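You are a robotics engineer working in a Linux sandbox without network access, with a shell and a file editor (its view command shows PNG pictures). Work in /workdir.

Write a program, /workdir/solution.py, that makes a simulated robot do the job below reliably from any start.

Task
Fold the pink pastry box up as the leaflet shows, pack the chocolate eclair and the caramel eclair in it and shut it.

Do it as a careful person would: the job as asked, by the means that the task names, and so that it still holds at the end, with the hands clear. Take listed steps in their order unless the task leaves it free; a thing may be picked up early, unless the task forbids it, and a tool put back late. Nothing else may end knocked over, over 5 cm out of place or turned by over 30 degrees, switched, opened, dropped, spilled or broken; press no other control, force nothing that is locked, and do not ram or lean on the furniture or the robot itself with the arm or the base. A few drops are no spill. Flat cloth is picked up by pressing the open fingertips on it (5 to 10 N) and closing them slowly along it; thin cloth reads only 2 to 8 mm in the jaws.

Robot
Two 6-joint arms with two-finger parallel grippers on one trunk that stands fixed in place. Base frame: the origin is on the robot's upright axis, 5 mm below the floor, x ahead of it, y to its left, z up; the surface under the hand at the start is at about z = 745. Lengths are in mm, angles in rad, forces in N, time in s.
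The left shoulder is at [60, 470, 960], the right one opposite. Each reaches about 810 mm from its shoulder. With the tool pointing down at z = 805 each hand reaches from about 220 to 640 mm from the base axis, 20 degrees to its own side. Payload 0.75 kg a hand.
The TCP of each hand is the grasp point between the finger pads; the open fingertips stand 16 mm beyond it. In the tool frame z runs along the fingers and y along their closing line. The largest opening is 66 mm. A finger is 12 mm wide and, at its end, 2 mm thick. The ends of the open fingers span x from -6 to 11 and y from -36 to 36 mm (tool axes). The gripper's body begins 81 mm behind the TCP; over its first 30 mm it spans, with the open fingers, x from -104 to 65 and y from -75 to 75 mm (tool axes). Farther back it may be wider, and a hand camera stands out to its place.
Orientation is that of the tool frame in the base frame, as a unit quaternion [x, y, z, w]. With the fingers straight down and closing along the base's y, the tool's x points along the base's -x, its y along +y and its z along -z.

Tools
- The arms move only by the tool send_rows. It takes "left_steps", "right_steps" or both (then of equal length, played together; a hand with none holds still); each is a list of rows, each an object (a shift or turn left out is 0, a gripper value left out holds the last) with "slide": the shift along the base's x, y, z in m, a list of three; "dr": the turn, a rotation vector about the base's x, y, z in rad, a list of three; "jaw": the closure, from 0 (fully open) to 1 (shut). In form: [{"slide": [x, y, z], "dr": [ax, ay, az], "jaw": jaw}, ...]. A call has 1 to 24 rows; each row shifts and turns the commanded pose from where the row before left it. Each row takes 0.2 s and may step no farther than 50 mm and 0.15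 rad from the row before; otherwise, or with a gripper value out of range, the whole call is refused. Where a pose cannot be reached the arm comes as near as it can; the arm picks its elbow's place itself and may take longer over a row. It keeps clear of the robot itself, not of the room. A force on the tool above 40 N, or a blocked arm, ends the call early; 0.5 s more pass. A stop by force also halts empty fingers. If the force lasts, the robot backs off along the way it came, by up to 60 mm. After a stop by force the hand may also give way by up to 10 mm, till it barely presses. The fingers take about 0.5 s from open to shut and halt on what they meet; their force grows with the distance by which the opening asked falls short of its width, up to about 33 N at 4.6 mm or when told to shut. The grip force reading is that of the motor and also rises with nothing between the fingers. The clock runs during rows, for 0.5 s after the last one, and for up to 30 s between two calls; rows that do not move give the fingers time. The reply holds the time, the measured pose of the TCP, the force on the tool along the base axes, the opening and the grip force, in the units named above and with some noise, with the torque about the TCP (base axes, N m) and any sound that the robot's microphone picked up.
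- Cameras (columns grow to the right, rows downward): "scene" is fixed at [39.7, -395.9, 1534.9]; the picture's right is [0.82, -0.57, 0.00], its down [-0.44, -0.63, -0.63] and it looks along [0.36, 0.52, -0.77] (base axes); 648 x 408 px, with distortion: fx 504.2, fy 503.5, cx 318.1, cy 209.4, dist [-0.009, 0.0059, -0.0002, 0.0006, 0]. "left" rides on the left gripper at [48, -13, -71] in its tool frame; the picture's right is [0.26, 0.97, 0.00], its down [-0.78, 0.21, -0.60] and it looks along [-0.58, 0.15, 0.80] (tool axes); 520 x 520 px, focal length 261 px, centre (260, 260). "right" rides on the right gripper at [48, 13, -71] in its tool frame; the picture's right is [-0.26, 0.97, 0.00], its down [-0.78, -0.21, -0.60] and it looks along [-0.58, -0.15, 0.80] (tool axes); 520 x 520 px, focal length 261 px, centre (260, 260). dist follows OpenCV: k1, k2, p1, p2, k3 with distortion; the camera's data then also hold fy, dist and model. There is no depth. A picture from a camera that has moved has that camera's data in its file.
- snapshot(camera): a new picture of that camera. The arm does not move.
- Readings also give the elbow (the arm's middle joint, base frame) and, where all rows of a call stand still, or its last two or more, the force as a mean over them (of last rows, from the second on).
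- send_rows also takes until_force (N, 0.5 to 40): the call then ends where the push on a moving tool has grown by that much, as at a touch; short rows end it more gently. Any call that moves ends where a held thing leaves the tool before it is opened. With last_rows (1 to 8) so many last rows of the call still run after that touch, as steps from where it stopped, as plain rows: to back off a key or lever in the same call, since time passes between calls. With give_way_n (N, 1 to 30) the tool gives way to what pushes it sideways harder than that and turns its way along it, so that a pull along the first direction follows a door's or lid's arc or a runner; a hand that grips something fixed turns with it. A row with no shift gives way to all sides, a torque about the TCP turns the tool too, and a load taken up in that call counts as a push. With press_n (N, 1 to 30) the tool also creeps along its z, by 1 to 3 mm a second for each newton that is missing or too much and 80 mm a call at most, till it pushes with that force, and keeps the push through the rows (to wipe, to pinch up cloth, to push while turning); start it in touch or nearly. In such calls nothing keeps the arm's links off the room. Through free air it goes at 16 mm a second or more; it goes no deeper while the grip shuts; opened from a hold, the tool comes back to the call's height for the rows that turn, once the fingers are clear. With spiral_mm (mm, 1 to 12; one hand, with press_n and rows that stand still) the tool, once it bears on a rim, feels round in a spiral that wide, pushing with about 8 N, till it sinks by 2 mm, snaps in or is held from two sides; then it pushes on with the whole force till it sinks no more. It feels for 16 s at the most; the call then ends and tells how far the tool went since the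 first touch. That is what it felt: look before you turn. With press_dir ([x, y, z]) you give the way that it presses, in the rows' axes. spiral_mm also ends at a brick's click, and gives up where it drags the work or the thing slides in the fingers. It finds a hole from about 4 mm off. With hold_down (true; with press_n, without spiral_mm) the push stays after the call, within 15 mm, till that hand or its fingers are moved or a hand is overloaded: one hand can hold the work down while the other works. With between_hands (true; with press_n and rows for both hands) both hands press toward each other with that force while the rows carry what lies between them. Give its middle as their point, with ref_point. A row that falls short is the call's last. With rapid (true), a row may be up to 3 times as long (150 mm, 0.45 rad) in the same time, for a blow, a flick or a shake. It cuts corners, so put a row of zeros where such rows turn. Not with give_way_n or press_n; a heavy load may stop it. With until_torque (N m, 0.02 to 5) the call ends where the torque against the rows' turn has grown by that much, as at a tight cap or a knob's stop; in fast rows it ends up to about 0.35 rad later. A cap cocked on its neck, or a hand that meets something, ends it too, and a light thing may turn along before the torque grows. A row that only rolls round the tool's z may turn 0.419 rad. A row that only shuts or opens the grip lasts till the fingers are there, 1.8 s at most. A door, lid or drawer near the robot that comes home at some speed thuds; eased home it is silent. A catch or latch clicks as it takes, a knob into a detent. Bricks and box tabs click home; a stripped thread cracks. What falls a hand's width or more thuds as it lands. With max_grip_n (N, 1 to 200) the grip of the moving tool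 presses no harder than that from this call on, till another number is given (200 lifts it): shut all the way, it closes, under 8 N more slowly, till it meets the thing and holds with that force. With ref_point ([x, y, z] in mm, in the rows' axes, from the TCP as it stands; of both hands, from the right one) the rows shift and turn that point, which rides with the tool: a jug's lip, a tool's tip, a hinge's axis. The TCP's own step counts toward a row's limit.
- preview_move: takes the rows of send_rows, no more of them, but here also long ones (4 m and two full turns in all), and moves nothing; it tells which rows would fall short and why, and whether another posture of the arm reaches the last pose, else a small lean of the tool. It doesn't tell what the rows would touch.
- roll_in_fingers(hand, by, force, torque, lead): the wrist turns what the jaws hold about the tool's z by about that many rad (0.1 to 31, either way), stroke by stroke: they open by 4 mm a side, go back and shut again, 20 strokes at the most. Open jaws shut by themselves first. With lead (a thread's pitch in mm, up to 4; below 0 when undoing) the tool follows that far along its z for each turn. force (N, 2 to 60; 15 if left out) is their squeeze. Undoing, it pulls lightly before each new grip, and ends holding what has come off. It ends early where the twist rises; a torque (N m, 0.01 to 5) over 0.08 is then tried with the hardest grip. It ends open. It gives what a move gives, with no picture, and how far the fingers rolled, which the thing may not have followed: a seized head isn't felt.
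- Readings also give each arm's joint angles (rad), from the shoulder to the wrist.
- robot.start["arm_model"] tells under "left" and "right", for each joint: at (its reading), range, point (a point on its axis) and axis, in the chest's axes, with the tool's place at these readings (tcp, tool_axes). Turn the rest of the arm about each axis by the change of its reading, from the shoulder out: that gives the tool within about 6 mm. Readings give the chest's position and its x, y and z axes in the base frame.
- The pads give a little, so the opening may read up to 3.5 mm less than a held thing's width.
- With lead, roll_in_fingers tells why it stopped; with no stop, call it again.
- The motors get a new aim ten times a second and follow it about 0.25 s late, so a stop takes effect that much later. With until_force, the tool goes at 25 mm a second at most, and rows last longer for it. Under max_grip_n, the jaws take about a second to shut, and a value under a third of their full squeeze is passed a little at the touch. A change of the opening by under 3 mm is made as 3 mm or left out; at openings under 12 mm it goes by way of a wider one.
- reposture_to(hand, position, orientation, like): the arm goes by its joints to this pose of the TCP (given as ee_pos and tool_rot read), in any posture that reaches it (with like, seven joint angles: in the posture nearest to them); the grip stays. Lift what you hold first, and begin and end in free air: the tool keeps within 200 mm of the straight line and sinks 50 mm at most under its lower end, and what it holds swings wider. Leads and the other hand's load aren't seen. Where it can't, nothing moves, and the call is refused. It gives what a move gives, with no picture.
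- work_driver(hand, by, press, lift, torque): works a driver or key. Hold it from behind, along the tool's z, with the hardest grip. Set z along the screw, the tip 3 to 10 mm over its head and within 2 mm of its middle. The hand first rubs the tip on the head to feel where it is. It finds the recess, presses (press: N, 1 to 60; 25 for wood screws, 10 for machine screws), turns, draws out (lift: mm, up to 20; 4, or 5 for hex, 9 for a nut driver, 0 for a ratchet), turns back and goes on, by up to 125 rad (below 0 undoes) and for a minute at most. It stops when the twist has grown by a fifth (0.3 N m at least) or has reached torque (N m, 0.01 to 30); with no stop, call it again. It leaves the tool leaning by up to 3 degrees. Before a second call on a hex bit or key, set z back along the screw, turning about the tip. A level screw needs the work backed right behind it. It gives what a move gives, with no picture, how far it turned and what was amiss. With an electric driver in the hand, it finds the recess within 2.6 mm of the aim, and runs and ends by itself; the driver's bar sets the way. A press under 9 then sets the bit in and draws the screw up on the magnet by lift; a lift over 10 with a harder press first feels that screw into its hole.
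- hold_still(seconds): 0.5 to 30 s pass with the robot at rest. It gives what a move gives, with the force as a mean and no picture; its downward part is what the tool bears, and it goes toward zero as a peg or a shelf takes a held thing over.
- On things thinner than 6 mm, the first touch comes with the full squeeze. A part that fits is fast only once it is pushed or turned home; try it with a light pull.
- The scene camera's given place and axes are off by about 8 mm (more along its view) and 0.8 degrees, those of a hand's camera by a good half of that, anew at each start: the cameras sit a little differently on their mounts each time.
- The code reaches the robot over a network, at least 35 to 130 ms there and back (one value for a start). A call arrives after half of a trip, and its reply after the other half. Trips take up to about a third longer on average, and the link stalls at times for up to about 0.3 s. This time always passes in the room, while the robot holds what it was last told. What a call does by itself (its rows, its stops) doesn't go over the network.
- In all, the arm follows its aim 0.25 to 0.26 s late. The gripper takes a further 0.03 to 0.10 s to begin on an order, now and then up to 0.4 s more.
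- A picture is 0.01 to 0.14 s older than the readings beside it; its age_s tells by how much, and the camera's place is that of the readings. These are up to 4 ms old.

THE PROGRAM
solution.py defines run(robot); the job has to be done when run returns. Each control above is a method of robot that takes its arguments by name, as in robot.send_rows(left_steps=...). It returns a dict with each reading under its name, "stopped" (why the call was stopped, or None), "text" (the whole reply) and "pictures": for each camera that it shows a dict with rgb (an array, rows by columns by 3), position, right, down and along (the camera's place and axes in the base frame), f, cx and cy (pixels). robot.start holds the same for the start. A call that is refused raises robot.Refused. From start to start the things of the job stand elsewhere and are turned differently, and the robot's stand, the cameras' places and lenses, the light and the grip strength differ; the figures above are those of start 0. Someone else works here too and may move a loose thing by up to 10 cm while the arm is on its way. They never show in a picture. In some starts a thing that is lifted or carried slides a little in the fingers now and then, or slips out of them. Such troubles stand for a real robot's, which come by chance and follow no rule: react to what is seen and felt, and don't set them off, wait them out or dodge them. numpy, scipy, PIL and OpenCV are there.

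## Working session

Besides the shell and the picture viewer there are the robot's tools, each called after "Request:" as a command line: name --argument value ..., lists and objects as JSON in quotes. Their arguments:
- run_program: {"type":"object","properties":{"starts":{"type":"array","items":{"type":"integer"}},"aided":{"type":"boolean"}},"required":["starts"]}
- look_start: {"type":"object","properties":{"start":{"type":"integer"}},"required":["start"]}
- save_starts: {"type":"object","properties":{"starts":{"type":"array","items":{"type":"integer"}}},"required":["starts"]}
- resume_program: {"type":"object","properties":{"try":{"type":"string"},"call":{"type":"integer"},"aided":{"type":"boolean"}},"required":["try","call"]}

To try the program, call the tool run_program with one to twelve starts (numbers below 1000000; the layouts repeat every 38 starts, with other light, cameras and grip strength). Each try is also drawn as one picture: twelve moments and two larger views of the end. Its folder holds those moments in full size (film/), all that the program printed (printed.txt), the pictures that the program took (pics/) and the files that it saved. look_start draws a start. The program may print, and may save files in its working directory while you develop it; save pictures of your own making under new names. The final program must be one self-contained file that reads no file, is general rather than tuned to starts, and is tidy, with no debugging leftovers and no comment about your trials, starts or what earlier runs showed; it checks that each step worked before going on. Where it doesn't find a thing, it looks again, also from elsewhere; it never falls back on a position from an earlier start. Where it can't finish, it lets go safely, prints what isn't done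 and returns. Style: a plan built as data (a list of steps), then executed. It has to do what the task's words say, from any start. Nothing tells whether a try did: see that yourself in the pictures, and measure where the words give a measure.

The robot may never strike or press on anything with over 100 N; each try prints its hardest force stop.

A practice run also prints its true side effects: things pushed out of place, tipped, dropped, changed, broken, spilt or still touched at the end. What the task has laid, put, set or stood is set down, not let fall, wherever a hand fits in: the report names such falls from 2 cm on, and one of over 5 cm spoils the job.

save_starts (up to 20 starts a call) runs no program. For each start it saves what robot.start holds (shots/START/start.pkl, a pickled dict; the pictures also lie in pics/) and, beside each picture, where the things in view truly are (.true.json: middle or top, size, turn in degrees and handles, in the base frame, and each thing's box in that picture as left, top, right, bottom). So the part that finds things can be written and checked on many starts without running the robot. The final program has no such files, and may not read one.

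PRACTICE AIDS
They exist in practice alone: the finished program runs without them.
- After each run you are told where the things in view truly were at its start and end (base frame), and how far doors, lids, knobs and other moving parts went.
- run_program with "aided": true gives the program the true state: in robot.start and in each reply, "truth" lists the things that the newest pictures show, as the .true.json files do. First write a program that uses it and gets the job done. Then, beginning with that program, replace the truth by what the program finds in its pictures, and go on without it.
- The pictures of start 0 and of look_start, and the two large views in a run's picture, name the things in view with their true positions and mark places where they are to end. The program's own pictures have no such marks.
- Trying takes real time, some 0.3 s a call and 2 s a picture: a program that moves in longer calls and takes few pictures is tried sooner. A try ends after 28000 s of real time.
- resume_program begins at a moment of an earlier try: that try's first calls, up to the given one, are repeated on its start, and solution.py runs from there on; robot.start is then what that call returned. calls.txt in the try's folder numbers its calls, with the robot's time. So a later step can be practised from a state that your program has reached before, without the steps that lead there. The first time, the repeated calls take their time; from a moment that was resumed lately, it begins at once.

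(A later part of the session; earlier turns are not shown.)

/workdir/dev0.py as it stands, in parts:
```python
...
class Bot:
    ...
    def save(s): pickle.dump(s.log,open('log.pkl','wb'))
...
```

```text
truly, at the end (base frame, mm): pink pastry box right wall top middle [381.0, -89.0, 795.0], turned to 84.9 degrees (shut 90.0, open 0.0); pink pastry box right outer wall middle [381.0, -93.0, 767.0], turned to 89.5 degrees (shut 90.0, open 0.0); pink pastry box right inner wall middle [381.0, -85.0, 769.0], turned to 94.3 degrees (shut 90.0, open 0.0); pink pastry box right lid wing middle [382.0, -77.0, 773.0], turned to 100.5 degrees (shut 90.0, open 0.0); pink pastry box lid middle [384.0, -9.0, 792.0], turned to 91.5 degrees (shut 90.0, open 0.0); pink pastry box left wall top middle [385.0, 71.0, 795.0], turned to 88.2 degrees (shut 90.0, open 0.0); pink pastry box front wall middle [331.0, -8.0, 767.0], turned to 89.3 degrees (shut 90.0, open 0.0); pink pastry box tuck flap middle [334.0, -8.0, 766.0], turned to 88.0 degrees (shut 90.0, open 0.0); pink pastry box left outer wall middle [385.0, 74.0, 767.0], turned to 89.5 degrees (shut 90.0, open 0.0); pink pastry box left inner wall middle [385.0, 67.0, 768.0], turned to 91.1 degrees (shut 90.0, open 0.0); pink pastry box left lid wing middle [386.0, 58.0, 773.0], turned to 103.3 degrees (shut 90.0, open 0.0); pink pastry box back wall middle [434.0, -10.0, 767.0], turned to 91.2 degrees (shut 90.0, open 0.0); white eclair tray middle [540.0, -296.0, 742.0], turned -27.0 degrees
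truly, parts that move: pink pastry box back wall turns from 90 (shut) to 0 (open) degrees: -0 at the start, -0 to 151.5 on the way, 91.2 at the end; pink pastry box left outer wall turns from 90 (shut) to 0 (open) degrees: -0 at the start, -0 to 90.5 on the way, 89.5 at the end; pink pastry box left back ear turns from 90 (shut) to 0 (open) degrees: 0 at the start, -40.2 to 147.8 on the way, 89.4 at the end; pink pastry box front wall turns from 90 (shut) to 0 (open) degrees: 0 at the start, 0 to 90.1 on the way, 89.3 at the end; pink pastry box left wall top turns from 90 (shut) to 0 (open) degrees: -0 at the start, -0 to 97.8 on the way, 88.2 at the end; pink pastry box left front ear turns from 90 (shut) to 0 (open) degrees: -0 at the start, -0 to 160.6 on the way, 89.4 at the end; pink pastry box lid turns from 90 (shut) to 0 (open) degrees: -0 at the start, -50.9 to 91.5 on the way, 91.5 at the end; pink pastry box right back ear turns from 90 (shut) to 0 (open) degrees: 0 at the start, -40.2 to 156.2 on the way, 89.4 at the end

start 214: the program ran to its end; ended at 929 s after 492 calls; force stops 0; side effects: none; picture: runs/068_start214/film.png
truly, at the start (base frame, mm): pink pastry box middle [352.0, 126.0, 737.0], turned -55.0 degrees; chocolate eclair middle [453.0, -191.0, 752.0], turned 112.0 degrees; pink pastry box inside top [356.0, 128.0, 738.0], turned -55.0 degrees; caramel eclair middle [522.0, -159.0, 752.0], turned 116.0 degrees; pink pastry box right front ear middle [347.0, -3.0, 737.0], turned to -0.0 degrees (shut 90.0, open 0.0); pink pastry box right inner wall middle [450.0, -16.0, 737.0], turned to -0.0 degrees (shut 90.0, open 0.0); pink pastry box front wall middle [288.0, 81.0, 737.0], turned to 0.0 degrees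 (shut 90.0, open 0.0); white eclair tray middle [488.0, -175.0, 739.0], turned 24.0 degrees; pink pastry box right wall top middle [433.0, 9.0, 737.0], turned to -0.0 degrees (shut 90.0, open 0.0); pink pastry box left outer wall middle [289.0, 217.0, 737.0], turned to -0.0 degrees (shut 90.0, open 0.0); pink pastry box back wall middle [417.0, 171.0, 737.0], turned to -0.0 degrees (shut 90.0, open 0.0); pink pastry box right outer wall middle [416.0, 34.0, 737.0], turned to -0.0 degrees (shut 90.0, open 0.0); pink pastry box left front ear middle [230.0, 165.0, 737.0], turned to -0.0 degrees (shut 90.0, open 0.0); pink pastry box left wall top middle [272.0, 242.0, 737.0], turned to -0.0 degrees (shut 90.0, open 0.0); pink pastry box left back ear middle [358.0, 254.0, 737.0], turned to 0.0 degrees (shut 90.0, open 0.0); pink pastry box right back ear middle [474.0, 86.0, 737.0], turned to 0.0 degrees (shut 90.0, open 0.0)
truly, at the end (base frame, mm): pink pastry box right wall top middle [378.0, -57.0, 792.0], turned to 86.3 degrees (shut 90.0, open 0.0); pink pastry box right outer wall middle [378.0, -60.0, 765.0], turned to 89.5 degrees (shut 90.0, open 0.0); pink pastry box right inner wall middle [378.0, -53.0, 766.0], turned to 93.0 degrees (shut 90.0, open 0.0); pink pastry box right lid wing middle [380.0, -45.0, 770.0], turned to 100.5 degrees (shut 90.0, open 0.0); pink pastry box left wall top middle [391.0, 103.0, 792.0], turned to 82.9 degrees (shut 90.0, open 0.0); pink pastry box left outer wall middle [392.0, 107.0, 765.0], turned to 89.5 degrees (shut 90.0, open 0.0); white eclair tray middle [488.0, -175.0, 739.0], turned 24.0 degrees; pink pastry box left inner wall middle [391.0, 99.0, 766.0], turned to 96.3 degrees (shut 90.0, open 0.0); pink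 pastry box left lid wing middle [391.0, 90.0, 770.0], turned to 103.3 degrees (shut 90.0, open 0.0); pink pastry box lid middle [385.0, 23.0, 789.0], turned to 91.5 degrees (shut 90.0, open 0.0); pink pastry box front wall middle [333.0, 28.0, 764.0], turned to 89.3 degrees (shut 90.0, open 0.0); pink pastry box tuck flap middle [336.0, 27.0, 763.0], turned to 88.0 degrees (shut 90.0, open 0.0); pink pastry box back wall middle [435.0, 19.0, 764.0], turned to 91.2 degrees (shut 90.0, open 0.0)
truly, parts that move: pink pastry box right front ear turns from 90 (shut) to 0 (open) degrees: -0 at the start, -10.8 to 157 on the way, 89.4 at the end; pink pastry box right inner wall turns from 90 (shut) to 0 (open) degrees: -0 at the start, -0 to 109.7 on the way, 93 at the end; pink pastry box front wall turns from 90 (shut) to 0 (open) degrees: 0 at the start, 0 to 90 on the way, 89.3 at the end; pink pastry box right wall top turns from 90 (shut) to 0 (open) degrees: -0 at the start, -0 to 98.1 on the way, 86.3 at the end; pink pastry box left outer wall turns from 90 (shut) to 0 (open) degrees: -0 at the start, -0 to 90.5 on the way, 89.5 at the end; pink pastry box back wall turns from 90 (shut) to 0 (open) degrees: -0 at the start, -0 to 148.5 on the way, 91.2 at the end; pink pastry box right outer wall turns from 90 (shut) to 0 (open) degrees: -0 at the start, -0 to 90.5 on the way, 89.5 at the end; pink pastry box left front ear turns from 90 (shut) to 0 (open) degrees: -0 at the start, -0 to 155 on the way, 89.4 at the end

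start 215: the program ran to its end; ended at 933 s after 507 calls; force stops 0; side effects: none; picture: runs/068_start215/film.png
truly, at the start (base frame, mm): pink pastry box middle [376.0, 84.0, 749.0], turned -96.0 degrees; chocolate eclair middle [536.0, -244.0, 764.0], turned -114.0 degrees; pink pastry box inside top [380.0, 84.0, 751.0], turned -96.0 degrees; caramel eclair middle [465.0, -216.0, 764.0], turned -110.0 degrees; pink pastry box front wall middle [297.0, 93.0, 749.0], turned to 0.0 degrees (shut 90.0, open 0.0); pink pastry box left front ear middle [309.0, 194.0, 749.0], turned to -0.0 degrees (shut 90.0, open 0.0); pink pastry box left outer wall middle [388.0, 195.0, 749.0], turned to -0.0 degrees (shut 90.0, open 0.0); pink pastry box back wall middle [454.0, 76.0, 749.0], turned to -0.0 degrees (shut 90.0, open 0.0); pink pastry box right front ear middle [288.0, -9.0, 749.0], turned to -0.0 degrees (shut 90.0, open 0.0); pink pastry box left wall top middle [391.0, 225.0, 749.0], turned to -0.0 degrees (shut 90.0, open 0.0); pink pastry box right inner wall middle [357.0, -86.0, 749.0], turned to -0.0 degrees (shut 90.0, open 0.0); white eclair tray middle [500.0, -230.0, 752.0], turned 158.0 degrees; pink pastry box right outer wall middle [364.0, -26.0, 749.0], turned to -0.0 degrees (shut 90.0, open 0.0); pink pastry box left back ear middle [464.0, 178.0, 749.0], turned to 0.0 degrees (shut 90.0, open 0.0); pink pastry box left inner wall middle [394.0, 255.0, 749.0], turned to -0.0 degrees (shut 90.0, open 0.0); pink pastry box right wall top middle [360.0, -57.0, 749.0], turned to -0.0 degrees (shut 90.0, open 0.0)
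truly, at the end (base frame, mm): pink pastry box right wall top middle [378.0, -82.0, 805.0], turned to 80.3 degrees (shut 90.0, open 0.0); pink pastry box right outer wall middle [378.0, -86.0, 777.0], turned to 89.6 degrees (shut 90.0, open 0.0); pink pastry box right inner wall middle [378.0, -79.0, 779.0], turned to 98.8 degrees (shut 90.0, open 0.0); pink pastry box right lid wing middle [379.0, -71.0, 782.0], turned to 100.2 degrees (shut 90.0, open 0.0); pink pastry box lid middle [379.0, -2.0, 802.0], turned to 91.5 degrees (shut 90.0, open 0.0); pink pastry box left wall top middle [379.0, 78.0, 804.0], turned to 91.7 degrees (shut 90.0, open 0.0); pink pastry box front wall middle [327.0, -2.0, 776.0], turned to 89.3 degrees (shut 90.0, open 0.0); white eclair tray middle [500.0, -230.0, 752.0], turned 158.0 degrees; pink pastry box tuck flap middle [330.0, -2.0, 776.0], turned to 88.0 degrees (shut 90.0, open 0.0); pink pastry box left outer wall middle [379.0, 81.0, 777.0], turned to 89.5 degrees (shut 90.0, open 0.0); pink pastry box left inner wall middle [379.0, 74.0, 777.0], turned to 87.5 degrees (shut 90.0, open 0.0); pink pastry box left lid wing middle [380.0, 65.0, 783.0], turned to 103.3 degrees (shut 90.0, open 0.0); pink pastry box back wall middle [430.0, -3.0, 777.0], turned to 91.2 degrees (shut 90.0, open 0.0)
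truly, parts that move: pink pastry box front wall turns from 90 (shut) to 0 (open) degrees: 0 at the start, 0 to 89.8 on the way, 89.3 at the end; pink pastry box left front ear turns from 90 (shut) to 0 (open) degrees: -0 at the start, -0 to 156.2 on the way, 89.4 at the end; pink pastry box left outer wall turns from 90 (shut) to 0 (open) degrees: -0 at the start, -0 to 90.5 on the way, 89.5 at the end; pink pastry box back wall turns from 90 (shut) to 0 (open) degrees: -0 at the start, -0 to 153.1 on the way, 91.2 at the end; pink pastry box right front ear turns from 90 (shut) to 0 (open) degrees: -0 at the start, -10.3 to 162.5 on the way, 89.4 at the end; pink pastry box left wall top turns from 90 (shut) to 0 (open) degrees: -0 at the start, -0.1 to 98.1 on the way, 91.7 at the end; pink pastry box right inner wall turns from 90 (shut) to 0 (open) degrees: -0 at the start, -0 to 108.9 on the way, 98.8 at the end; pink pastry box right outer wall turns from 90 (shut) to 0 (open) degrees: -0 at the start, -0 to 90.5 on the way, 89.6 at the end

start 217: the program ran to its end; ended at 971 s after 511 calls; force stops 0; side effects: none; picture: runs/068_start217/film.png
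truly, at the start (base frame, mm): pink pastry box middle [317.0, 15.0, 750.0], turned -102.0 degrees; chocolate eclair middle [256.0, -389.0, 765.0], turned -166.0 degrees; pink pastry box inside top [321.0, 14.0, 751.0], turned -102.0 degrees; caramel eclair middle [235.0, -316.0, 765.0], turned -162.0 degrees; white eclair tray middle [245.0, -352.0, 752.0], turned 106.0 degrees; pink pastry box front wall middle [240.0, 32.0, 750.0], turned to 0.0 degrees (shut 90.0, open 0.0); pink pastry box right front ear middle [219.0, -68.0, 750.0], turned to -0.0 degrees (shut 90.0, open 0.0); pink pastry box right outer wall middle [293.0, -94.0, 750.0], turned to -0.0 degrees (shut 90.0, open 0.0); pink pastry box back wall middle [394.0, -2.0, 750.0], turned to -0.0 degrees (shut 90.0, open 0.0); pink pastry box left front ear middle [263.0, 131.0, 750.0], turned to -0.0 degrees (shut 90.0, open 0.0); pink pastry box left outer wall middle [341.0, 123.0, 750.0], turned to -0.0 degrees (shut 90.0, open 0.0); pink pastry box right wall top middle [286.0, -124.0, 750.0], turned to -0.0 degrees (shut 90.0, open 0.0); pink pastry box right back ear middle [371.0, -102.0, 750.0], turned to 0.0 degrees (shut 90.0, open 0.0); pink pastry box left wall top middle [348.0, 153.0, 750.0], turned to -0.0 degrees (shut 90.0, open 0.0); pink pastry box left back ear middle [415.0, 98.0, 750.0], turned to 0.0 degrees (shut 90.0, open 0.0); pink pastry box right inner wall middle [280.0, -153.0, 750.0], turned to -0.0 degrees (shut 90.0, open 0.0)
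truly, at the end (base frame, mm): pink pastry box right wall top middle [381.0, -80.0, 805.0], turned to 82.0 degrees (shut 90.0, open 0.0); pink pastry box right outer wall middle [381.0, -84.0, 778.0], turned to 89.5 degrees (shut 90.0, open 0.0); pink pastry box right inner wall middle [381.0, -77.0, 779.0], turned to 97.2 degrees (shut 90.0, open 0.0); pink pastry box right lid wing middle [381.0, -69.0, 783.0], turned to 100.5 degrees (shut 90.0, open 0.0); pink pastry box lid middle [381.0, 0.0, 803.0], turned to 91.5 degrees (shut 90.0, open 0.0); white eclair tray middle [245.0, -355.0, 752.0], turned 107.0 degrees; pink pastry box left wall top middle [380.0, 80.0, 805.0], turned to 83.6 degrees (shut 90.0, open 0.0); pink pastry box front wall middle [328.0, 0.0, 777.0], turned to 89.3 degrees (shut 90.0, open 0.0); pink pastry box tuck flap middle [331.0, 0.0, 776.0], turned to 88.0 degrees (shut 90.0, open 0.0); pink pastry box left outer wall middle [380.0, 83.0, 778.0], turned to 89.5 degrees (shut 90.0, open 0.0); pink pastry box left inner wall middle [380.0, 76.0, 779.0], turned to 95.6 degrees (shut 90.0, open 0.0); pink pastry box left lid wing middle [381.0, 67.0, 783.0], turned to 103.3 degrees (shut 90.0, open 0.0); pink pastry box back wall middle [431.0, 0.0, 778.0], turned to 91.2 degrees (shut 90.0, open 0.0)
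truly, parts that move: pink pastry box front wall turns from 90 (shut) to 0 (open) degrees: 0 at the start, 0 to 89.8 on the way, 89.3 at the end; pink pastry box right front ear turns from 90 (shut) to 0 (open) degrees: -0 at the start, -0.5 to 159.8 on the way, 89.4 at the end; pink pastry box right outer wall turns from 90 (shut) to 0 (open) degrees: -0 at the start, -0 to 90.5 on the way, 89.5 at the end; pink pastry box back wall turns from 90 (shut) to 0 (open) degrees: -0 at the start, -0 to 153.1 on the way, 91.2 at the end; pink pastry box left front ear turns from 90 (shut) to 0 (open) degrees: -0 at the start, -0 to 158.9 on the way, 89.4 at the end; pink pastry box left outer wall turns from 90 (shut) to 0 (open) degrees: -0 at the start, -0 to 90.5 on the way, 89.5 at the end; pink pastry box right wall top turns from 90 (shut) to 0 (open) degrees: -0 at the start, -0 to 97.6 on the way, 82 at the end; pink pastry box right back ear turns from 90 (shut) to 0 (open) degrees: 0 at the start, -45.6 to 159.2 on the way, 89.4 at the end

start 218: the program ran to its end; ended at 1070 s after 549 calls; force stops 0; side effects: none; picture: runs/068_start218/film.png
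truly, at the start (base frame, mm): pink pastry box middle [372.0, 339.0, 740.0], turned -54.0 degrees; chocolate eclair middle [461.0, -22.0, 755.0], turned -6.0 degrees; pink pastry box inside top [375.0, 341.0, 741.0], turned -54.0 degrees; caramel eclair middle [456.0, -98.0, 755.0], turned -2.0 degrees; white eclair tray middle [459.0, -60.0, 742.0], turned -94.0 degrees; pink pastry box right front ear middle [370.0, 211.0, 740.0], turned to -0.0 degrees (shut 90.0, open 0.0); pink pastry box right inner wall middle [473.0, 200.0, 740.0], turned to -0.0 degrees (shut 90.0, open 0.0); pink pastry box back wall middle [436.0, 386.0, 740.0], turned to -0.0 degrees (shut 90.0, open 0.0); pink pastry box left outer wall middle [306.0, 429.0, 740.0], turned to -0.0 degrees (shut 90.0, open 0.0); pink pastry box left back ear middle [374.0, 467.0, 740.0], turned to 0.0 degrees (shut 90.0, open 0.0); pink pastry box right wall top middle [455.0, 225.0, 740.0], turned to -0.0 degrees (shut 90.0, open 0.0); pink pastry box front wall middle [308.0, 293.0, 740.0], turned to 0.0 degrees (shut 90.0, open 0.0); pink pastry box left wall top middle [288.0, 454.0, 740.0], turned to -0.0 degrees (shut 90.0, open 0.0); pink pastry box left front ear middle [249.0, 376.0, 740.0], turned to -0.0 degrees (shut 90.0, open 0.0); pink pastry box right outer wall middle [437.0, 249.0, 740.0], turned to -0.0 degrees (shut 90.0, open 0.0); pink pastry box lid middle [498.0, 431.0, 740.0], turned to -0.0 degrees (shut 90.0, open 0.0)
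truly, at the end (base frame, mm): pink pastry box left wall top middle [399.0, 217.0, 795.0], turned to 92.7 degrees (shut 90.0, open 0.0); pink pastry box left lid wing middle [400.0, 205.0, 773.0], turned to 103.1 degrees (shut 90.0, open 0.0); pink pastry box left outer wall middle [400.0, 221.0, 768.0], turned to 89.5 degrees (shut 90.0, open 0.0); pink pastry box lid middle [396.0, 137.0, 793.0], turned to 91.5 degrees (shut 90.0, open 0.0); pink pastry box front wall middle [344.0, 140.0, 767.0], turned to 89.3 degrees (shut 90.0, open 0.0); pink pastry box back wall middle [446.0, 135.0, 767.0], turned to 91.1 degrees (shut 90.0, open 0.0); pink pastry box right wall top middle [392.0, 57.0, 795.0], turned to 80.1 degrees (shut 90.0, open 0.0); white eclair tray middle [459.0, -61.0, 742.0], turned -94.0 degrees; pink pastry box right inner wall middle [392.0, 61.0, 769.0], turned to 99.0 degrees (shut 90.0, open 0.0); pink pastry box right outer wall middle [391.0, 54.0, 768.0], turned to 89.6 degrees (shut 90.0, open 0.0)
truly, parts that move: pink pastry box right front ear turns from 90 (shut) to 0 (open) degrees: -0 at the start, -13.3 to 158.9 on the way, 89.4 at the end; pink pastry box right inner wall turns from 90 (shut) to 0 (open) degrees: -0 at the start, -0 to 109.5 on the way, 99 at the end; pink pastry box back wall turns from 90 (shut) to 0 (open) degrees: -0 at the start, -0 to 149.7 on the way, 91.1 at the end; pink pastry box left outer wall turns from 90 (shut) to 0 (open) degrees: -0 at the start, -0 to 90.5 on the way, 89.5 at the end; pink pastry box left back ear turns from 90 (shut) to 0 (open) degrees: 0 at the start, -32.9 to 149.4 on the way, 89.4 at the end; pink pastry box right wall top turns from 90 (shut) to 0 (open) degrees: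 -0 at the start, -0 to 91.6 on the way, 80.1 at the end; pink pastry box front wall turns from 90 (shut) to 0 (open) degrees: 0 at the start, 0 to 89.8 on the way, 89.3 at the end; pink pastry box left wall top turns from 90 (shut) to 0 (open) degrees: -0 at the start, -0 to 97.8 on the way, 92.7 at the end

start 219: the program ran to its end; ended at 1022 s after 540 calls; force stops 0; side effects: none; picture: runs/068_start219/film.png
truly, at the start (base frame, mm): pink pastry box middle [372.0, 211.0, 745.0], turned -90.0 degrees; chocolate eclair middle [500.0, -148.0, 760.0], turned -51.0 degrees; pink pastry box inside top [376.0, 211.0, 747.0], turned -90.0 degrees; caramel eclair middle [443.0, -198.0, 760.0], turned -47.0 degrees; pink pastry box front wall middle [294.0, 211.0, 745.0], turned to 0.0 degrees (shut 90.0, open 0.0); pink pastry box left outer wall middle [373.0, 322.0, 745.0], turned to -0.0 degrees (shut 90.0, open 0.0); pink pastry box left front ear middle [295.0, 313.0, 745.0], turned to -0.0 degrees (shut 90.0, open 0.0); pink pastry box back wall middle [451.0, 211.0, 745.0], turned to -0.0 degrees (shut 90.0, open 0.0); pink pastry box left wall top middle [373.0, 353.0, 745.0], turned to -0.0 degrees (shut 90.0, open 0.0); pink pastry box left back ear middle [450.0, 313.0, 745.0], turned to 0.0 degrees (shut 90.0, open 0.0); pink pastry box right front ear middle [295.0, 109.0, 745.0], turned to -0.0 degrees (shut 90.0, open 0.0); pink pastry box right outer wall middle [372.0, 100.0, 745.0], turned to -0.0 degrees (shut 90.0, open 0.0); pink pastry box left inner wall middle [373.0, 383.0, 745.0], turned to -0.0 degrees (shut 90.0, open 0.0); pink pastry box right inner wall middle [372.0, 39.0, 745.0], turned to -0.0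 degrees (shut 90.0, open 0.0); pink pastry box right back ear middle [450.0, 108.0, 745.0], turned to 0.0 degrees (shut 90.0, open 0.0); pink pastry box right wall top middle [372.0, 69.0, 745.0], turned to -0.0 degrees (shut 90.0, open 0.0)
truly, at the end (base frame, mm): pink pastry box right wall top middle [379.0, -62.0, 801.0], turned to 81.1 degrees (shut 90.0, open 0.0); pink pastry box right outer wall middle [379.0, -66.0, 773.0], turned to 89.6 degrees (shut 90.0, open 0.0); pink pastry box right inner wall middle [380.0, -59.0, 775.0], turned to 98.0 degrees (shut 90.0, open 0.0); pink pastry box right lid wing middle [381.0, -51.0, 778.0], turned to 100.0 degrees (shut 90.0, open 0.0); pink pastry box left wall top middle [384.0, 98.0, 801.0], turned to 85.4 degrees (shut 90.0, open 0.0); white eclair tray middle [478.0, -173.0, 748.0], turned -139.0 degrees; pink pastry box left outer wall middle [384.0, 101.0, 773.0], turned to 89.5 degrees (shut 90.0, open 0.0); pink pastry box left inner wall middle [384.0, 94.0, 774.0], turned to 93.8 degrees (shut 90.0, open 0.0); pink pastry box lid middle [382.0, 18.0, 798.0], turned to 91.5 degrees (shut 90.0, open 0.0); pink pastry box front wall middle [330.0, 19.0, 772.0], turned to 89.3 degrees (shut 90.0, open 0.0); pink pastry box tuck flap middle [333.0, 19.0, 772.0], turned to 88.0 degrees (shut 90.0, open 0.0); pink pastry box back wall middle [433.0, 16.0, 773.0], turned to 91.2 degrees (shut 90.0, open 0.0)
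truly, parts that move: pink pastry box front wall turns from 90 (shut) to 0 (open) degrees: 0 at the start, 0 to 89.9 on the way, 89.3 at the end; pink pastry box left outer wall turns from 90 (shut) to 0 (open) degrees: -0 at the start, -0 to 90.5 on the way, 89.5 at the end; pink pastry box left front ear turns from 90 (shut) to 0 (open) degrees: -0 at the start, -0 to 155.5 on the way, 89.4 at the end; pink pastry box back wall turns from 90 (shut) to 0 (open) degrees: -0 at the start, -0 to 154.6 on the way, 91.2 at the end; pink pastry box left wall top turns from 90 (shut) to 0 (open) degrees: -0 at the start, -0.1 to 98.4 on the way, 85.4 at the end; pink pastry box left back ear turns from 90 (shut) to 0 (open) degrees: 0 at the start, -51.1 to 150.9 on the way, 89.4 at the end; pink pastry box right front ear turns from 90 (shut) to 0 (open) degrees: -0 at the start, -7.3 to 162.8 on the way, 89.4 at the end; pink pastry box right outer wall turns from 90 (shut) to 0 (open) degrees: -0 at the start, -0 to 90.6 on the way, 89.6 at the end

start 221: the program ran to its end; ended at 1003 s after 537 calls; force stops 0; side effects: none; picture: runs/068_start221/film.png
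truly, at the start (base frame, mm): pink pastry box middle [391.0, 268.0, 745.0], turned -59.0 degrees; chocolate eclair middle [464.0, -96.0, 760.0], turned -78.0 degrees; pink pastry box inside top [394.0, 270.0, 746.0], turned -59.0 degrees; caramel eclair middle [391.0, -114.0, 760.0], turned -74.0 degrees; white eclair tray middle [427.0, -105.0, 747.0], turned -166.0 degrees; pink pastry box back wall middle [458.0, 309.0, 745.0], turned to -0.0 degrees (shut 90.0, open 0.0); pink pastry box left back ear middle [403.0, 396.0, 745.0], turned to 0.0 degrees (shut 90.0, open 0.0); pink pastry box lid middle [524.0, 350.0, 745.0], turned to -0.0 degrees (shut 90.0, open 0.0); pink pastry box left lid wing middle [477.0, 428.0, 745.0], turned to 0.0 degrees (shut 90.0, open 0.0); pink pastry box left outer wall middle [333.0, 363.0, 745.0], turned to -0.0 degrees (shut 90.0, open 0.0); pink pastry box left wall top middle [317.0, 389.0, 745.0], turned to -0.0 degrees (shut 90.0, open 0.0); pink pastry box right back ear middle [510.0, 221.0, 745.0], turned to 0.0 degrees (shut 90.0, open 0.0); pink pastry box right front ear middle [378.0, 140.0, 745.0], turned to -0.0 degrees (shut 90.0, open 0.0); pink pastry box right lid wing middle [573.0, 272.0, 745.0], turned to 0.0 degrees (shut 90.0, open 0.0); pink pastry box left inner wall middle [301.0, 415.0, 745.0], turned to -0.0 degrees (shut 90.0, open 0.0); pink pastry box front wall middle [324.0, 227.0, 745.0], turned to 0.0 degrees (shut 90.0, open 0.0)
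truly, at the end (base frame, mm): pink pastry box left wall top middle [396.0, 181.0, 800.0], turned to 90.5 degrees (shut 90.0, open 0.0); pink pastry box left outer wall middle [396.0, 184.0, 772.0], turned to 89.5 degrees (shut 90.0, open 0.0); pink pastry box left lid wing middle [397.0, 168.0, 778.0], turned to 103.1 degrees (shut 90.0, open 0.0); pink pastry box lid middle [393.0, 101.0, 797.0], turned to 91.5 degrees (shut 90.0, open 0.0); white eclair tray middle [431.0, -106.0, 747.0], turned -167.0 degrees; pink pastry box front wall middle [341.0, 103.0, 772.0], turned to 89.3 degrees (shut 90.0, open 0.0); pink pastry box right wall top middle [389.0, 21.0, 800.0], turned to 92.4 degrees (shut 90.0, open 0.0); pink pastry box back wall middle [444.0, 99.0, 772.0], turned to 91.1 degrees (shut 90.0, open 0.0); pink pastry box right outer wall middle [389.0, 17.0, 772.0], turned to 89.5 degrees (shut 90.0, open 0.0); pink pastry box right inner wall middle [389.0, 25.0, 773.0], turned to 86.9 degrees (shut 90.0, open 0.0); pink pastry box right lid wing middle [391.0, 32.0, 778.0], turned to 99.7 degrees (shut 90.0, open 0.0)
truly, parts that move: pink pastry box back wall turns from 90 (shut) to 0 (open) degrees: -0 at the start, -0 to 147 on the way, 91.1 at the end; pink pastry box left back ear turns from 90 (shut) to 0 (open) degrees: 0 at the start, -25.1 to 146.5 on the way, 89.4 at the end; pink pastry box lid turns from 90 (shut) to 0 (open) degrees: -0 at the start, -46.4 to 91.5 on the way, 91.5 at the end; pink pastry box left lid wing turns from 90 (shut) to 0 (open) degrees: 0 at the start, -13.2 to 172 on the way, 103.1 at the end; pink pastry box left outer wall turns from 90 (shut) to 0 (open) degrees: -0 at the start, -0 to 90.6 on the way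, 89.5 at the end; pink pastry box left wall top turns from 90 (shut) to 0 (open) degrees: -0 at the start, -0 to 90.6 on the way, 90.5 at the end; pink pastry box right back ear turns from 90 (shut) to 0 (open) degrees: 0 at the start, -25.1 to 146.7 on the way, 89.4 at the end; pink pastry box right front ear turns from 90 (shut) to 0 (open) degrees: -0 at the start, -9.1 to 160.6 on the way, 89.4 at the end
```

View /workdir/runs/068_start208/film.png

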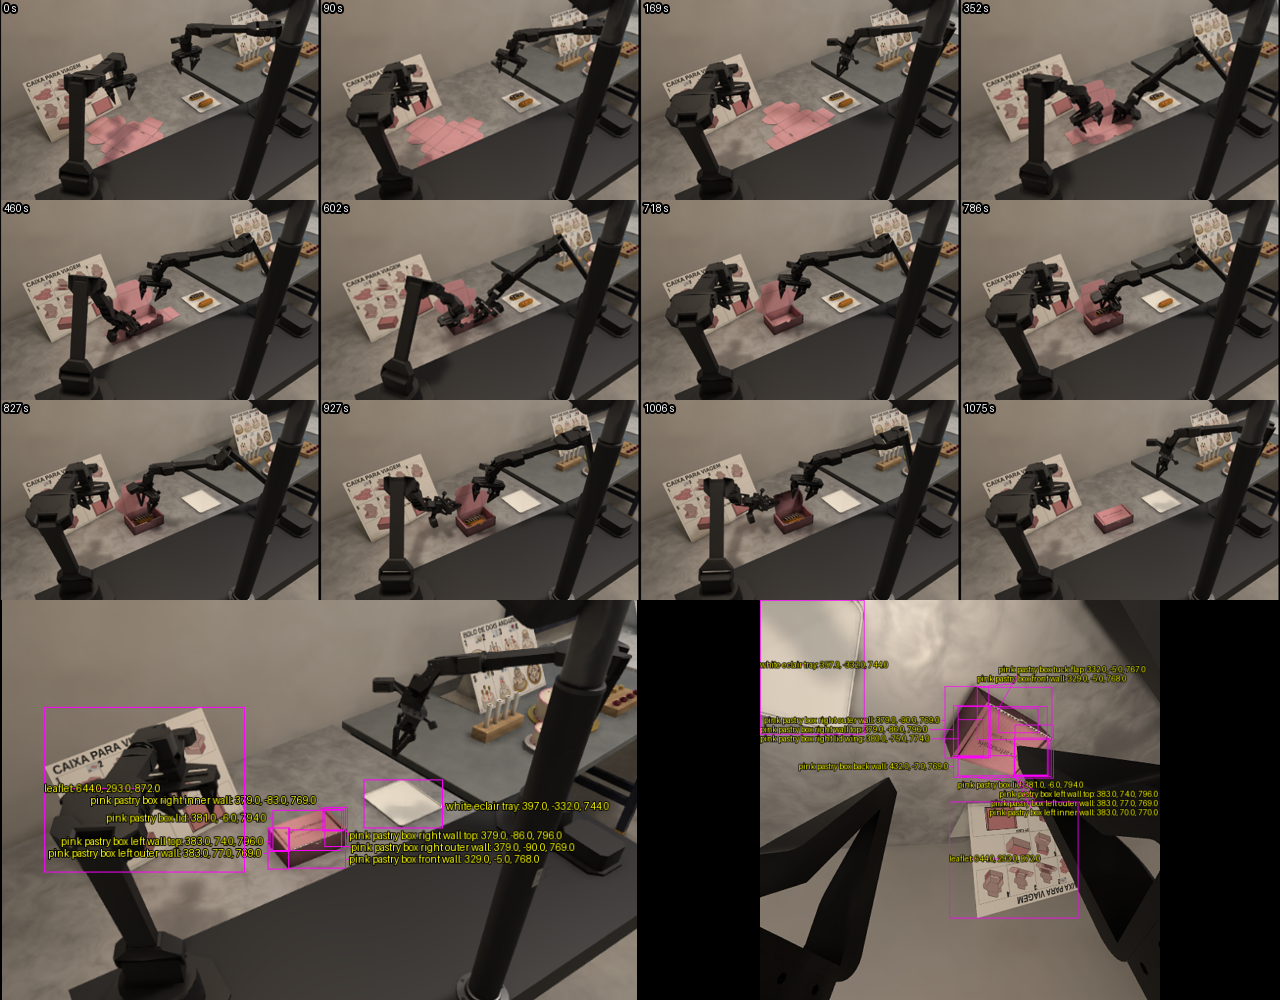

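```bash
cd /workdir && cat runs/068*/printed.txt; ls runs/068_start208 runs/068_start208/pics | head -30; grep -n "max_grip" runs/068_start208/calls.txt | cut -c1-220; sed -n 355,420p runs/068_start208/calls.txt | cut -c1-140
```

```text
Could not pack the chocolate eclair: the chocolate eclair is not in the fingers.
runs/068_start208:
calls.txt
film
film.png
pics
printed.txt
solution.py

runs/068_start208/pics:
000_left.json
000_left.png
000_right.json
000_right.png
000_scene.json
000_scene.png
006_left.json
006_left.png
007_right.json
007_right.png
008_scene.json
008_scene.png
010_left.json
010_left.png
011_scene.json
011_scene.png
013_left.json
013_left.png
016_left.json
016_left.png
020_left.json
355 722.1 s snapshot
356 724.2 s send_rows
357 727.2 s send_rows
358 728.5 s send_rows
359 730.0 s send_rows
360 733.3 s send_rows
361 737.1 s send_rows
362 737.3 s snapshot
363 737.4 s snapshot
364 737.6 s snapshot
365 738.9 s send_rows
366 740.9 s send_rows
367 741.8 s send_rows
368 742.6 s send_rows
369 744.7 s send_rows
370 745.5 s send_rows
371 745.7 s snapshot
372 745.8 s snapshot
373 746.0 s snapshot
374 753.8 s reposture_to
375 755.2 s send_rows
376 756.4 s reposture_to
377 760.1 s send_rows
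378 760.3 s snapshot
379 760.4 s snapshot
380 760.6 s snapshot
381 761.0 s snapshot
382 761.1 s snapshot
383 761.3 s snapshot
384 761.7 s snapshot
385 764.8 s send_rows
386 764.9 s snapshot
387 765.1 s snapshot
388 765.2 s snapshot
389 765.6 s snapshot
390 768.3 s send_rows
391 768.4 s snapshot
392 768.6 s snapshot
393 772.5 s send_rows
394 772.7 s snapshot
395 774.8 s send_rows
396 777.3 s send_rows
397 778.5 s send_rows
398 780.0 s send_rows
399 785.9 s send_rows
400 786.0 s snapshot
401 786.1 s snapshot
402 786.3 s snapshot
403 788.4 s send_rows
404 790.0 s send_rows
405 791.5 s send_rows
406 792.8 s send_rows
407 794.8 s send_rows
408 796.3 s send_rows
409 798.2 s send_rows
410 798.3 s snapshot
411 798.5 s snapshot
412 798.6 s snapshot
413 799.0 s snapshot
414 803.5 s send_rows
415 803.7 s snapshot
416 805.8 s send_rows
417 808.3 s send_rows
418 809.5 s send_rows
419 811.0 s send_rows
420 815.7 s send_rows
```

```bash
cd /workdir && ls runs/068_start208/pics | grep png | awk -F_ '$1>=345 && $1<=412' | tr '\n' ' '; sed -n 340,356p runs/068_start208/calls.txt; python - <<'E'
from PIL import Image, ImageDraw
import glob
d='runs/068_start208/pics/'
fs=[f for n in (355,363,364,372,391,394) for f in glob.glob(d+f'{n}_*.png')]
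W=Image.new('RGB',(1500,900))
for i,f in enumerate(fs):
    im=Image.open(f).convert('RGB'); im.thumbnail((500,450)); ImageDraw.Draw(im).text((4,4),f.split('/')[-1],fill='yellow'); W.paste(im,(i%3*500,i//3*450))
W.save('v/a.png')
E
```

```text
345_scene.png 347_left.png 348_right.png 349_scene.png 380_left.png 381_right.png 382_scene.png 387_left.png 388_right.png 389_scene.png 391_right.png 398_left.png 399_right.png 400_scene.png 407_left.png 408_right.png 409_scene.png 340 696.5 s send_rows
341 698.2 s send_rows
342 699.8 s send_rows
343 702.4 s send_rows
344 702.5 s snapshot
345 702.7 s snapshot
346 702.8 s snapshot
347 708.8 s send_rows
348 710.2 s send_rows
349 716.0 s send_rows
350 717.1 s send_rows
351 717.3 s snapshot
352 717.4 s snapshot
353 717.6 s snapshot
354 721.9 s send_rows
355 722.1 s snapshot
356 724.2 s send_rows
```

View /workdir/v/a.png

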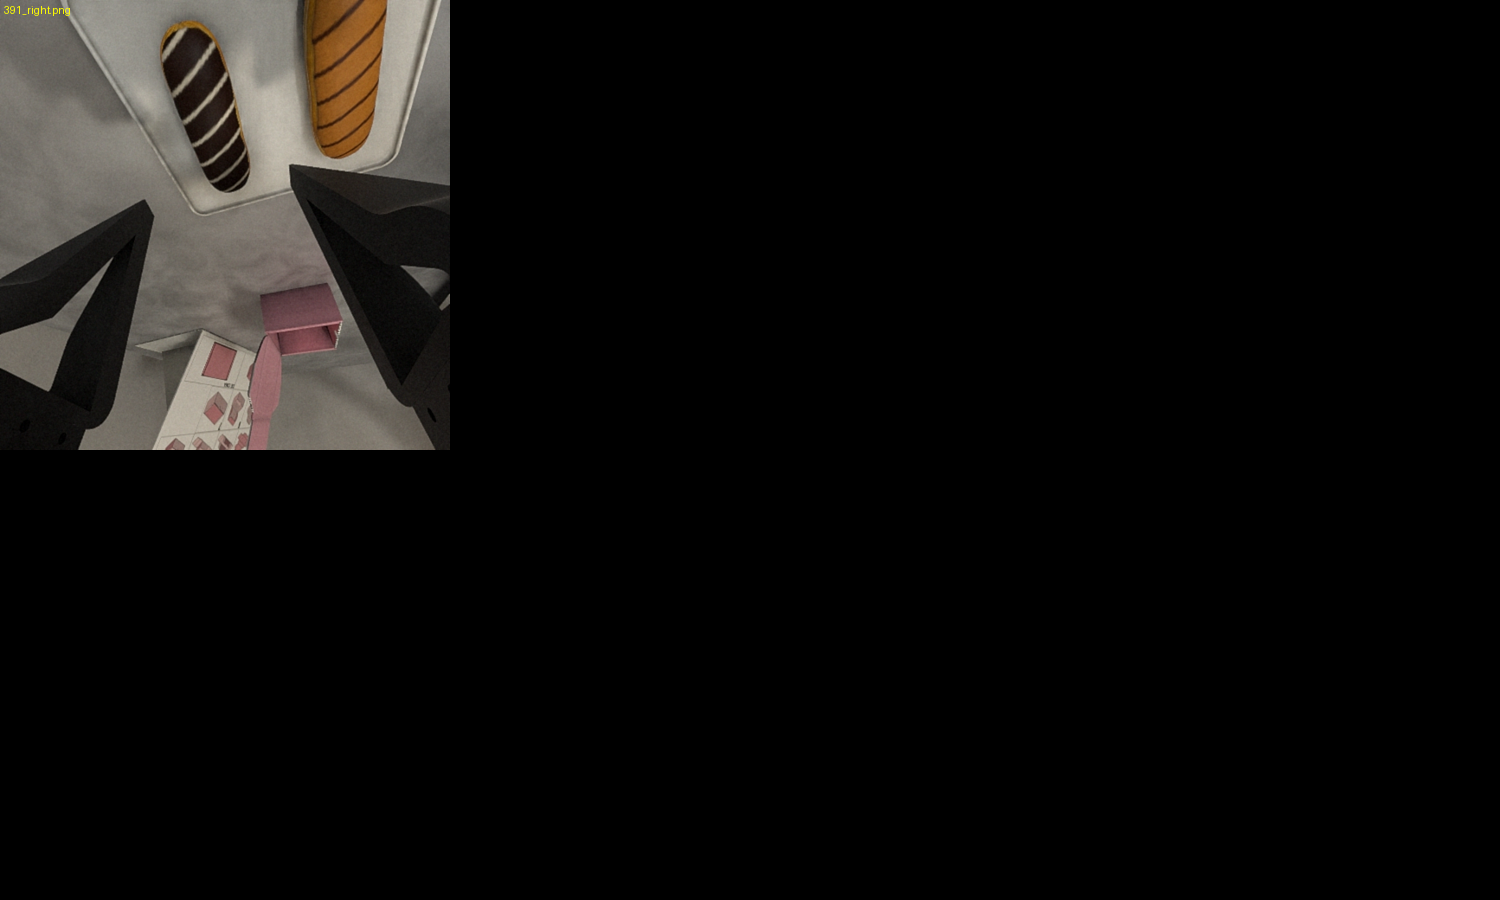

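```bash
cd /workdir
grep -h "press_ridge:269" runs/067*/log.txt | cut -c1-170 | sed 's/fold_side:285 press_ridge:269//'; cat trk.py; grep "==" runs/067_start200/log.txt | cut -c1-80 | tail -14; cat dry.py | head -50
```

```text
#302 t604  | l[-77 -7 60] e[0.5 -1.8 0.3] F[0 -1 12] g0.0 lt=85 li=94
#362 t707  | r[79 -6 60] e[1.3 -0.8 -0.4] F[4 -4 12] g0.0
#294 t539  | l[-77 -5 60] e[0.5 -0.4 -0] F[1 -1 12] g0.0 lt=86 li=94
#342 t609  | r[77 -6 60] e[-1.1 -1 0.1] F[4 -3 14] g0.0 B=89 rt=88 ri=91
#307 t603  | l[-81 -5 60] e[-3.3 0.2 -0.1] F[-1 -1 10] g0.0
#355 t676  | r[77 -5 59] e[-1.1 0.2 -0.6] F[-2 -1 14] g0.0 B=89 ro=90 rt=91 ri=88
#287 t533  | l[-77 -7 60] e[1.2 -1.5 -0.2] F[-0 -1 12] g0.0 lt=93 li=86
#335 t602  | r[78 -5 60] e[0.4 -0.2 0.2] F[-2 -0 12] g0.0 ri=94 rt=85
#303 t564  | l[-80 -4 60] e[-1.8 0.9 0.3] F[-0 1 11] g0.0 r[25 -52 37] e[0.7 1.7 -0.5] F[1 -2 10] g2.4
#351 t639  | r[79 -6 60] e[1 -0.6 -0.1] F[3 -4 13] g0.0 ri=94 rt=86
#317 t612  | l[-79 -4 60] e[-0.6 0.5 0.5] F[2 0 11] g0.0 lt=83 li=96
#365 t684  | r[79 -4 60] e[0.7 0.5 -0.4] F[9 -6 13] g0.0 rt=86 ri=94
#296 t546  | l[-79 -5 60] e[-1.3 0.4 0.4] F[-1 -0 12] g0.0 lt=86 li=93
#344 t616  | r[79 -4 60] e[1 0.6 0.3] F[9 -6 12] g0.0 ro=90 ri=96
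#310 t592  | l[-79 -5 60] e[-0.9 0.1 -0] F[-2 -3 12] g0.0 lt=84 li=95
#358 t665  | r[78 -4 60] e[-0.1 0.5 0.2] F[-5 3 12] g0.0 ri=97 rt=83
#294 t566  | l[-78 -4 60] e[-0.2 1 0] F[2 -3 14] g0.0 lt=86 li=93
#342 t640  | r[79 -5 61] e[1.5 0.5 0.8] F[-0 -2 11] g0.0
#286 t542  | l[-78 -7 60] e[-0.3 -1.6 0.1] F[1 -1 14] g0.0 B=88 lt=86 li=94
#334 t617  | r[78 -6 60] e[0.4 -0.9 0] F[2 -2 12] g0.0 ri=95 rt=84
#303 t578  | l[-77 -4 60] e[1.3 0.6 0.1] F[1 -3 14] g0.0 lt=94 li=85
#351 t650  | r[79 -6 61] e[1.5 -1.5 0.7] F[-2 0 9] g0.0
#294 t543  | l[-79 -6 60] e[-1.3 -1.2 0.2] F[0 -1 14] g0.0 lt=87 li=93
#342 t620  | r[79 -7 60] e[0.8 -1.6 0.1] F[1 -1 13] g0.0 ri=94 rt=85
# usage: trk.py RUN STEPS KEYS : history of true angles per start in these steps
import sys,re,glob
steps=[int(s) for s in sys.argv[2].split(',')]; keys=sys.argv[3].split(',')
for d in sorted(glob.glob(f'/workdir/runs/{sys.argv[1]}_*')):
    o=d.split('start')[-1]+':'; cur=-1; val={}
    for l in open(d+'/log.txt'):
        if l.startswith('=='):
            cur=int(l.split()[1])
            if cur in steps: o+=f' |{cur}|'
        elif l.startswith('#'):
            for k,v in re.findall(r' (\w+)=(-?\d+)',l):
                if k in keys and cur in steps: o+=f' {k}{v}'
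        elif l.startswith('FAIL') and cur in steps: o+=' FAIL'
    print(o)
== 10 fold in the left front ear call 242 t464 at [401 136]-90
== 11 fold in the left back ear call 263 t504 at [402 137]-89
== 12 set the back wall upright call 275 t535 at [403 136]-90
== 13 fold and lock the left side call 286 t559 at [404 136]-91
== 14 fold and lock the right side call 323 t616 at [404 136]-91
== 15 pack the chocolate eclair call 371 t688 at [407 136]-91
== 16 pack the caramel eclair call 407 t743 at [350 -2]-89
== 17 fold the lid's left wing call 433 t776 at [345 -3]-91
== 18 fold the lid's right wing call 461 t835 at [352 -2]-90
== 19 fold the tuck flap call 486 t886 at [354 -8]-88
== 20 lower the lid call 508 t928 at [384 -1]-91
== 21 press the lid shut call 532 t966 at [385 -7]-92
== 22 put the tray back call 542 t986 at [387 -7]-92
== 23 take the hands away call 543 t986 at [387 -7]-92
import os; os.environ['OPENBLAS_NUM_THREADS']='1'
from ideal import *
def load(run,step,ideal=True):
    b=restore(pickle.load(open(f'/workdir/runs/{run}/step_{step:02d}.pkl','rb')))
    if ideal: b.__class__=Ideal; g=b.rig; g.__class__=IRig; g.quick=False; g.low=vec(99,99,99); g.jump=0; g.warn={}
    return b
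def shot(run,n):
    s,st,w=pickle.load(open(f'/workdir/runs/{run}/shot_{n:04d}.pkl','rb')); return restore(st),unpack_shot(s),w
def shots(run): return sorted(int(f[-8:-4]) for f in glob.glob(f'/workdir/runs/{run}/shot_*.pkl'))
def boxclear(h,T,gap,angles,skip=()):
    P=hand_parts(h,T,gap); out={(n,i):distance_to([p],apply(F,PANELS[n].points)).min()-1.5 for n,F in folded(angles).items() if n not in skip for i,p in enumerate(P)}
    n=min(out,key=out.get); return round(float(out[n]),1),SH[n[0]],n[1]
pl=lambda T:fmt(f'{T[:2,3].round()}{np.degrees(yaw_of(T)):.0f}')
```

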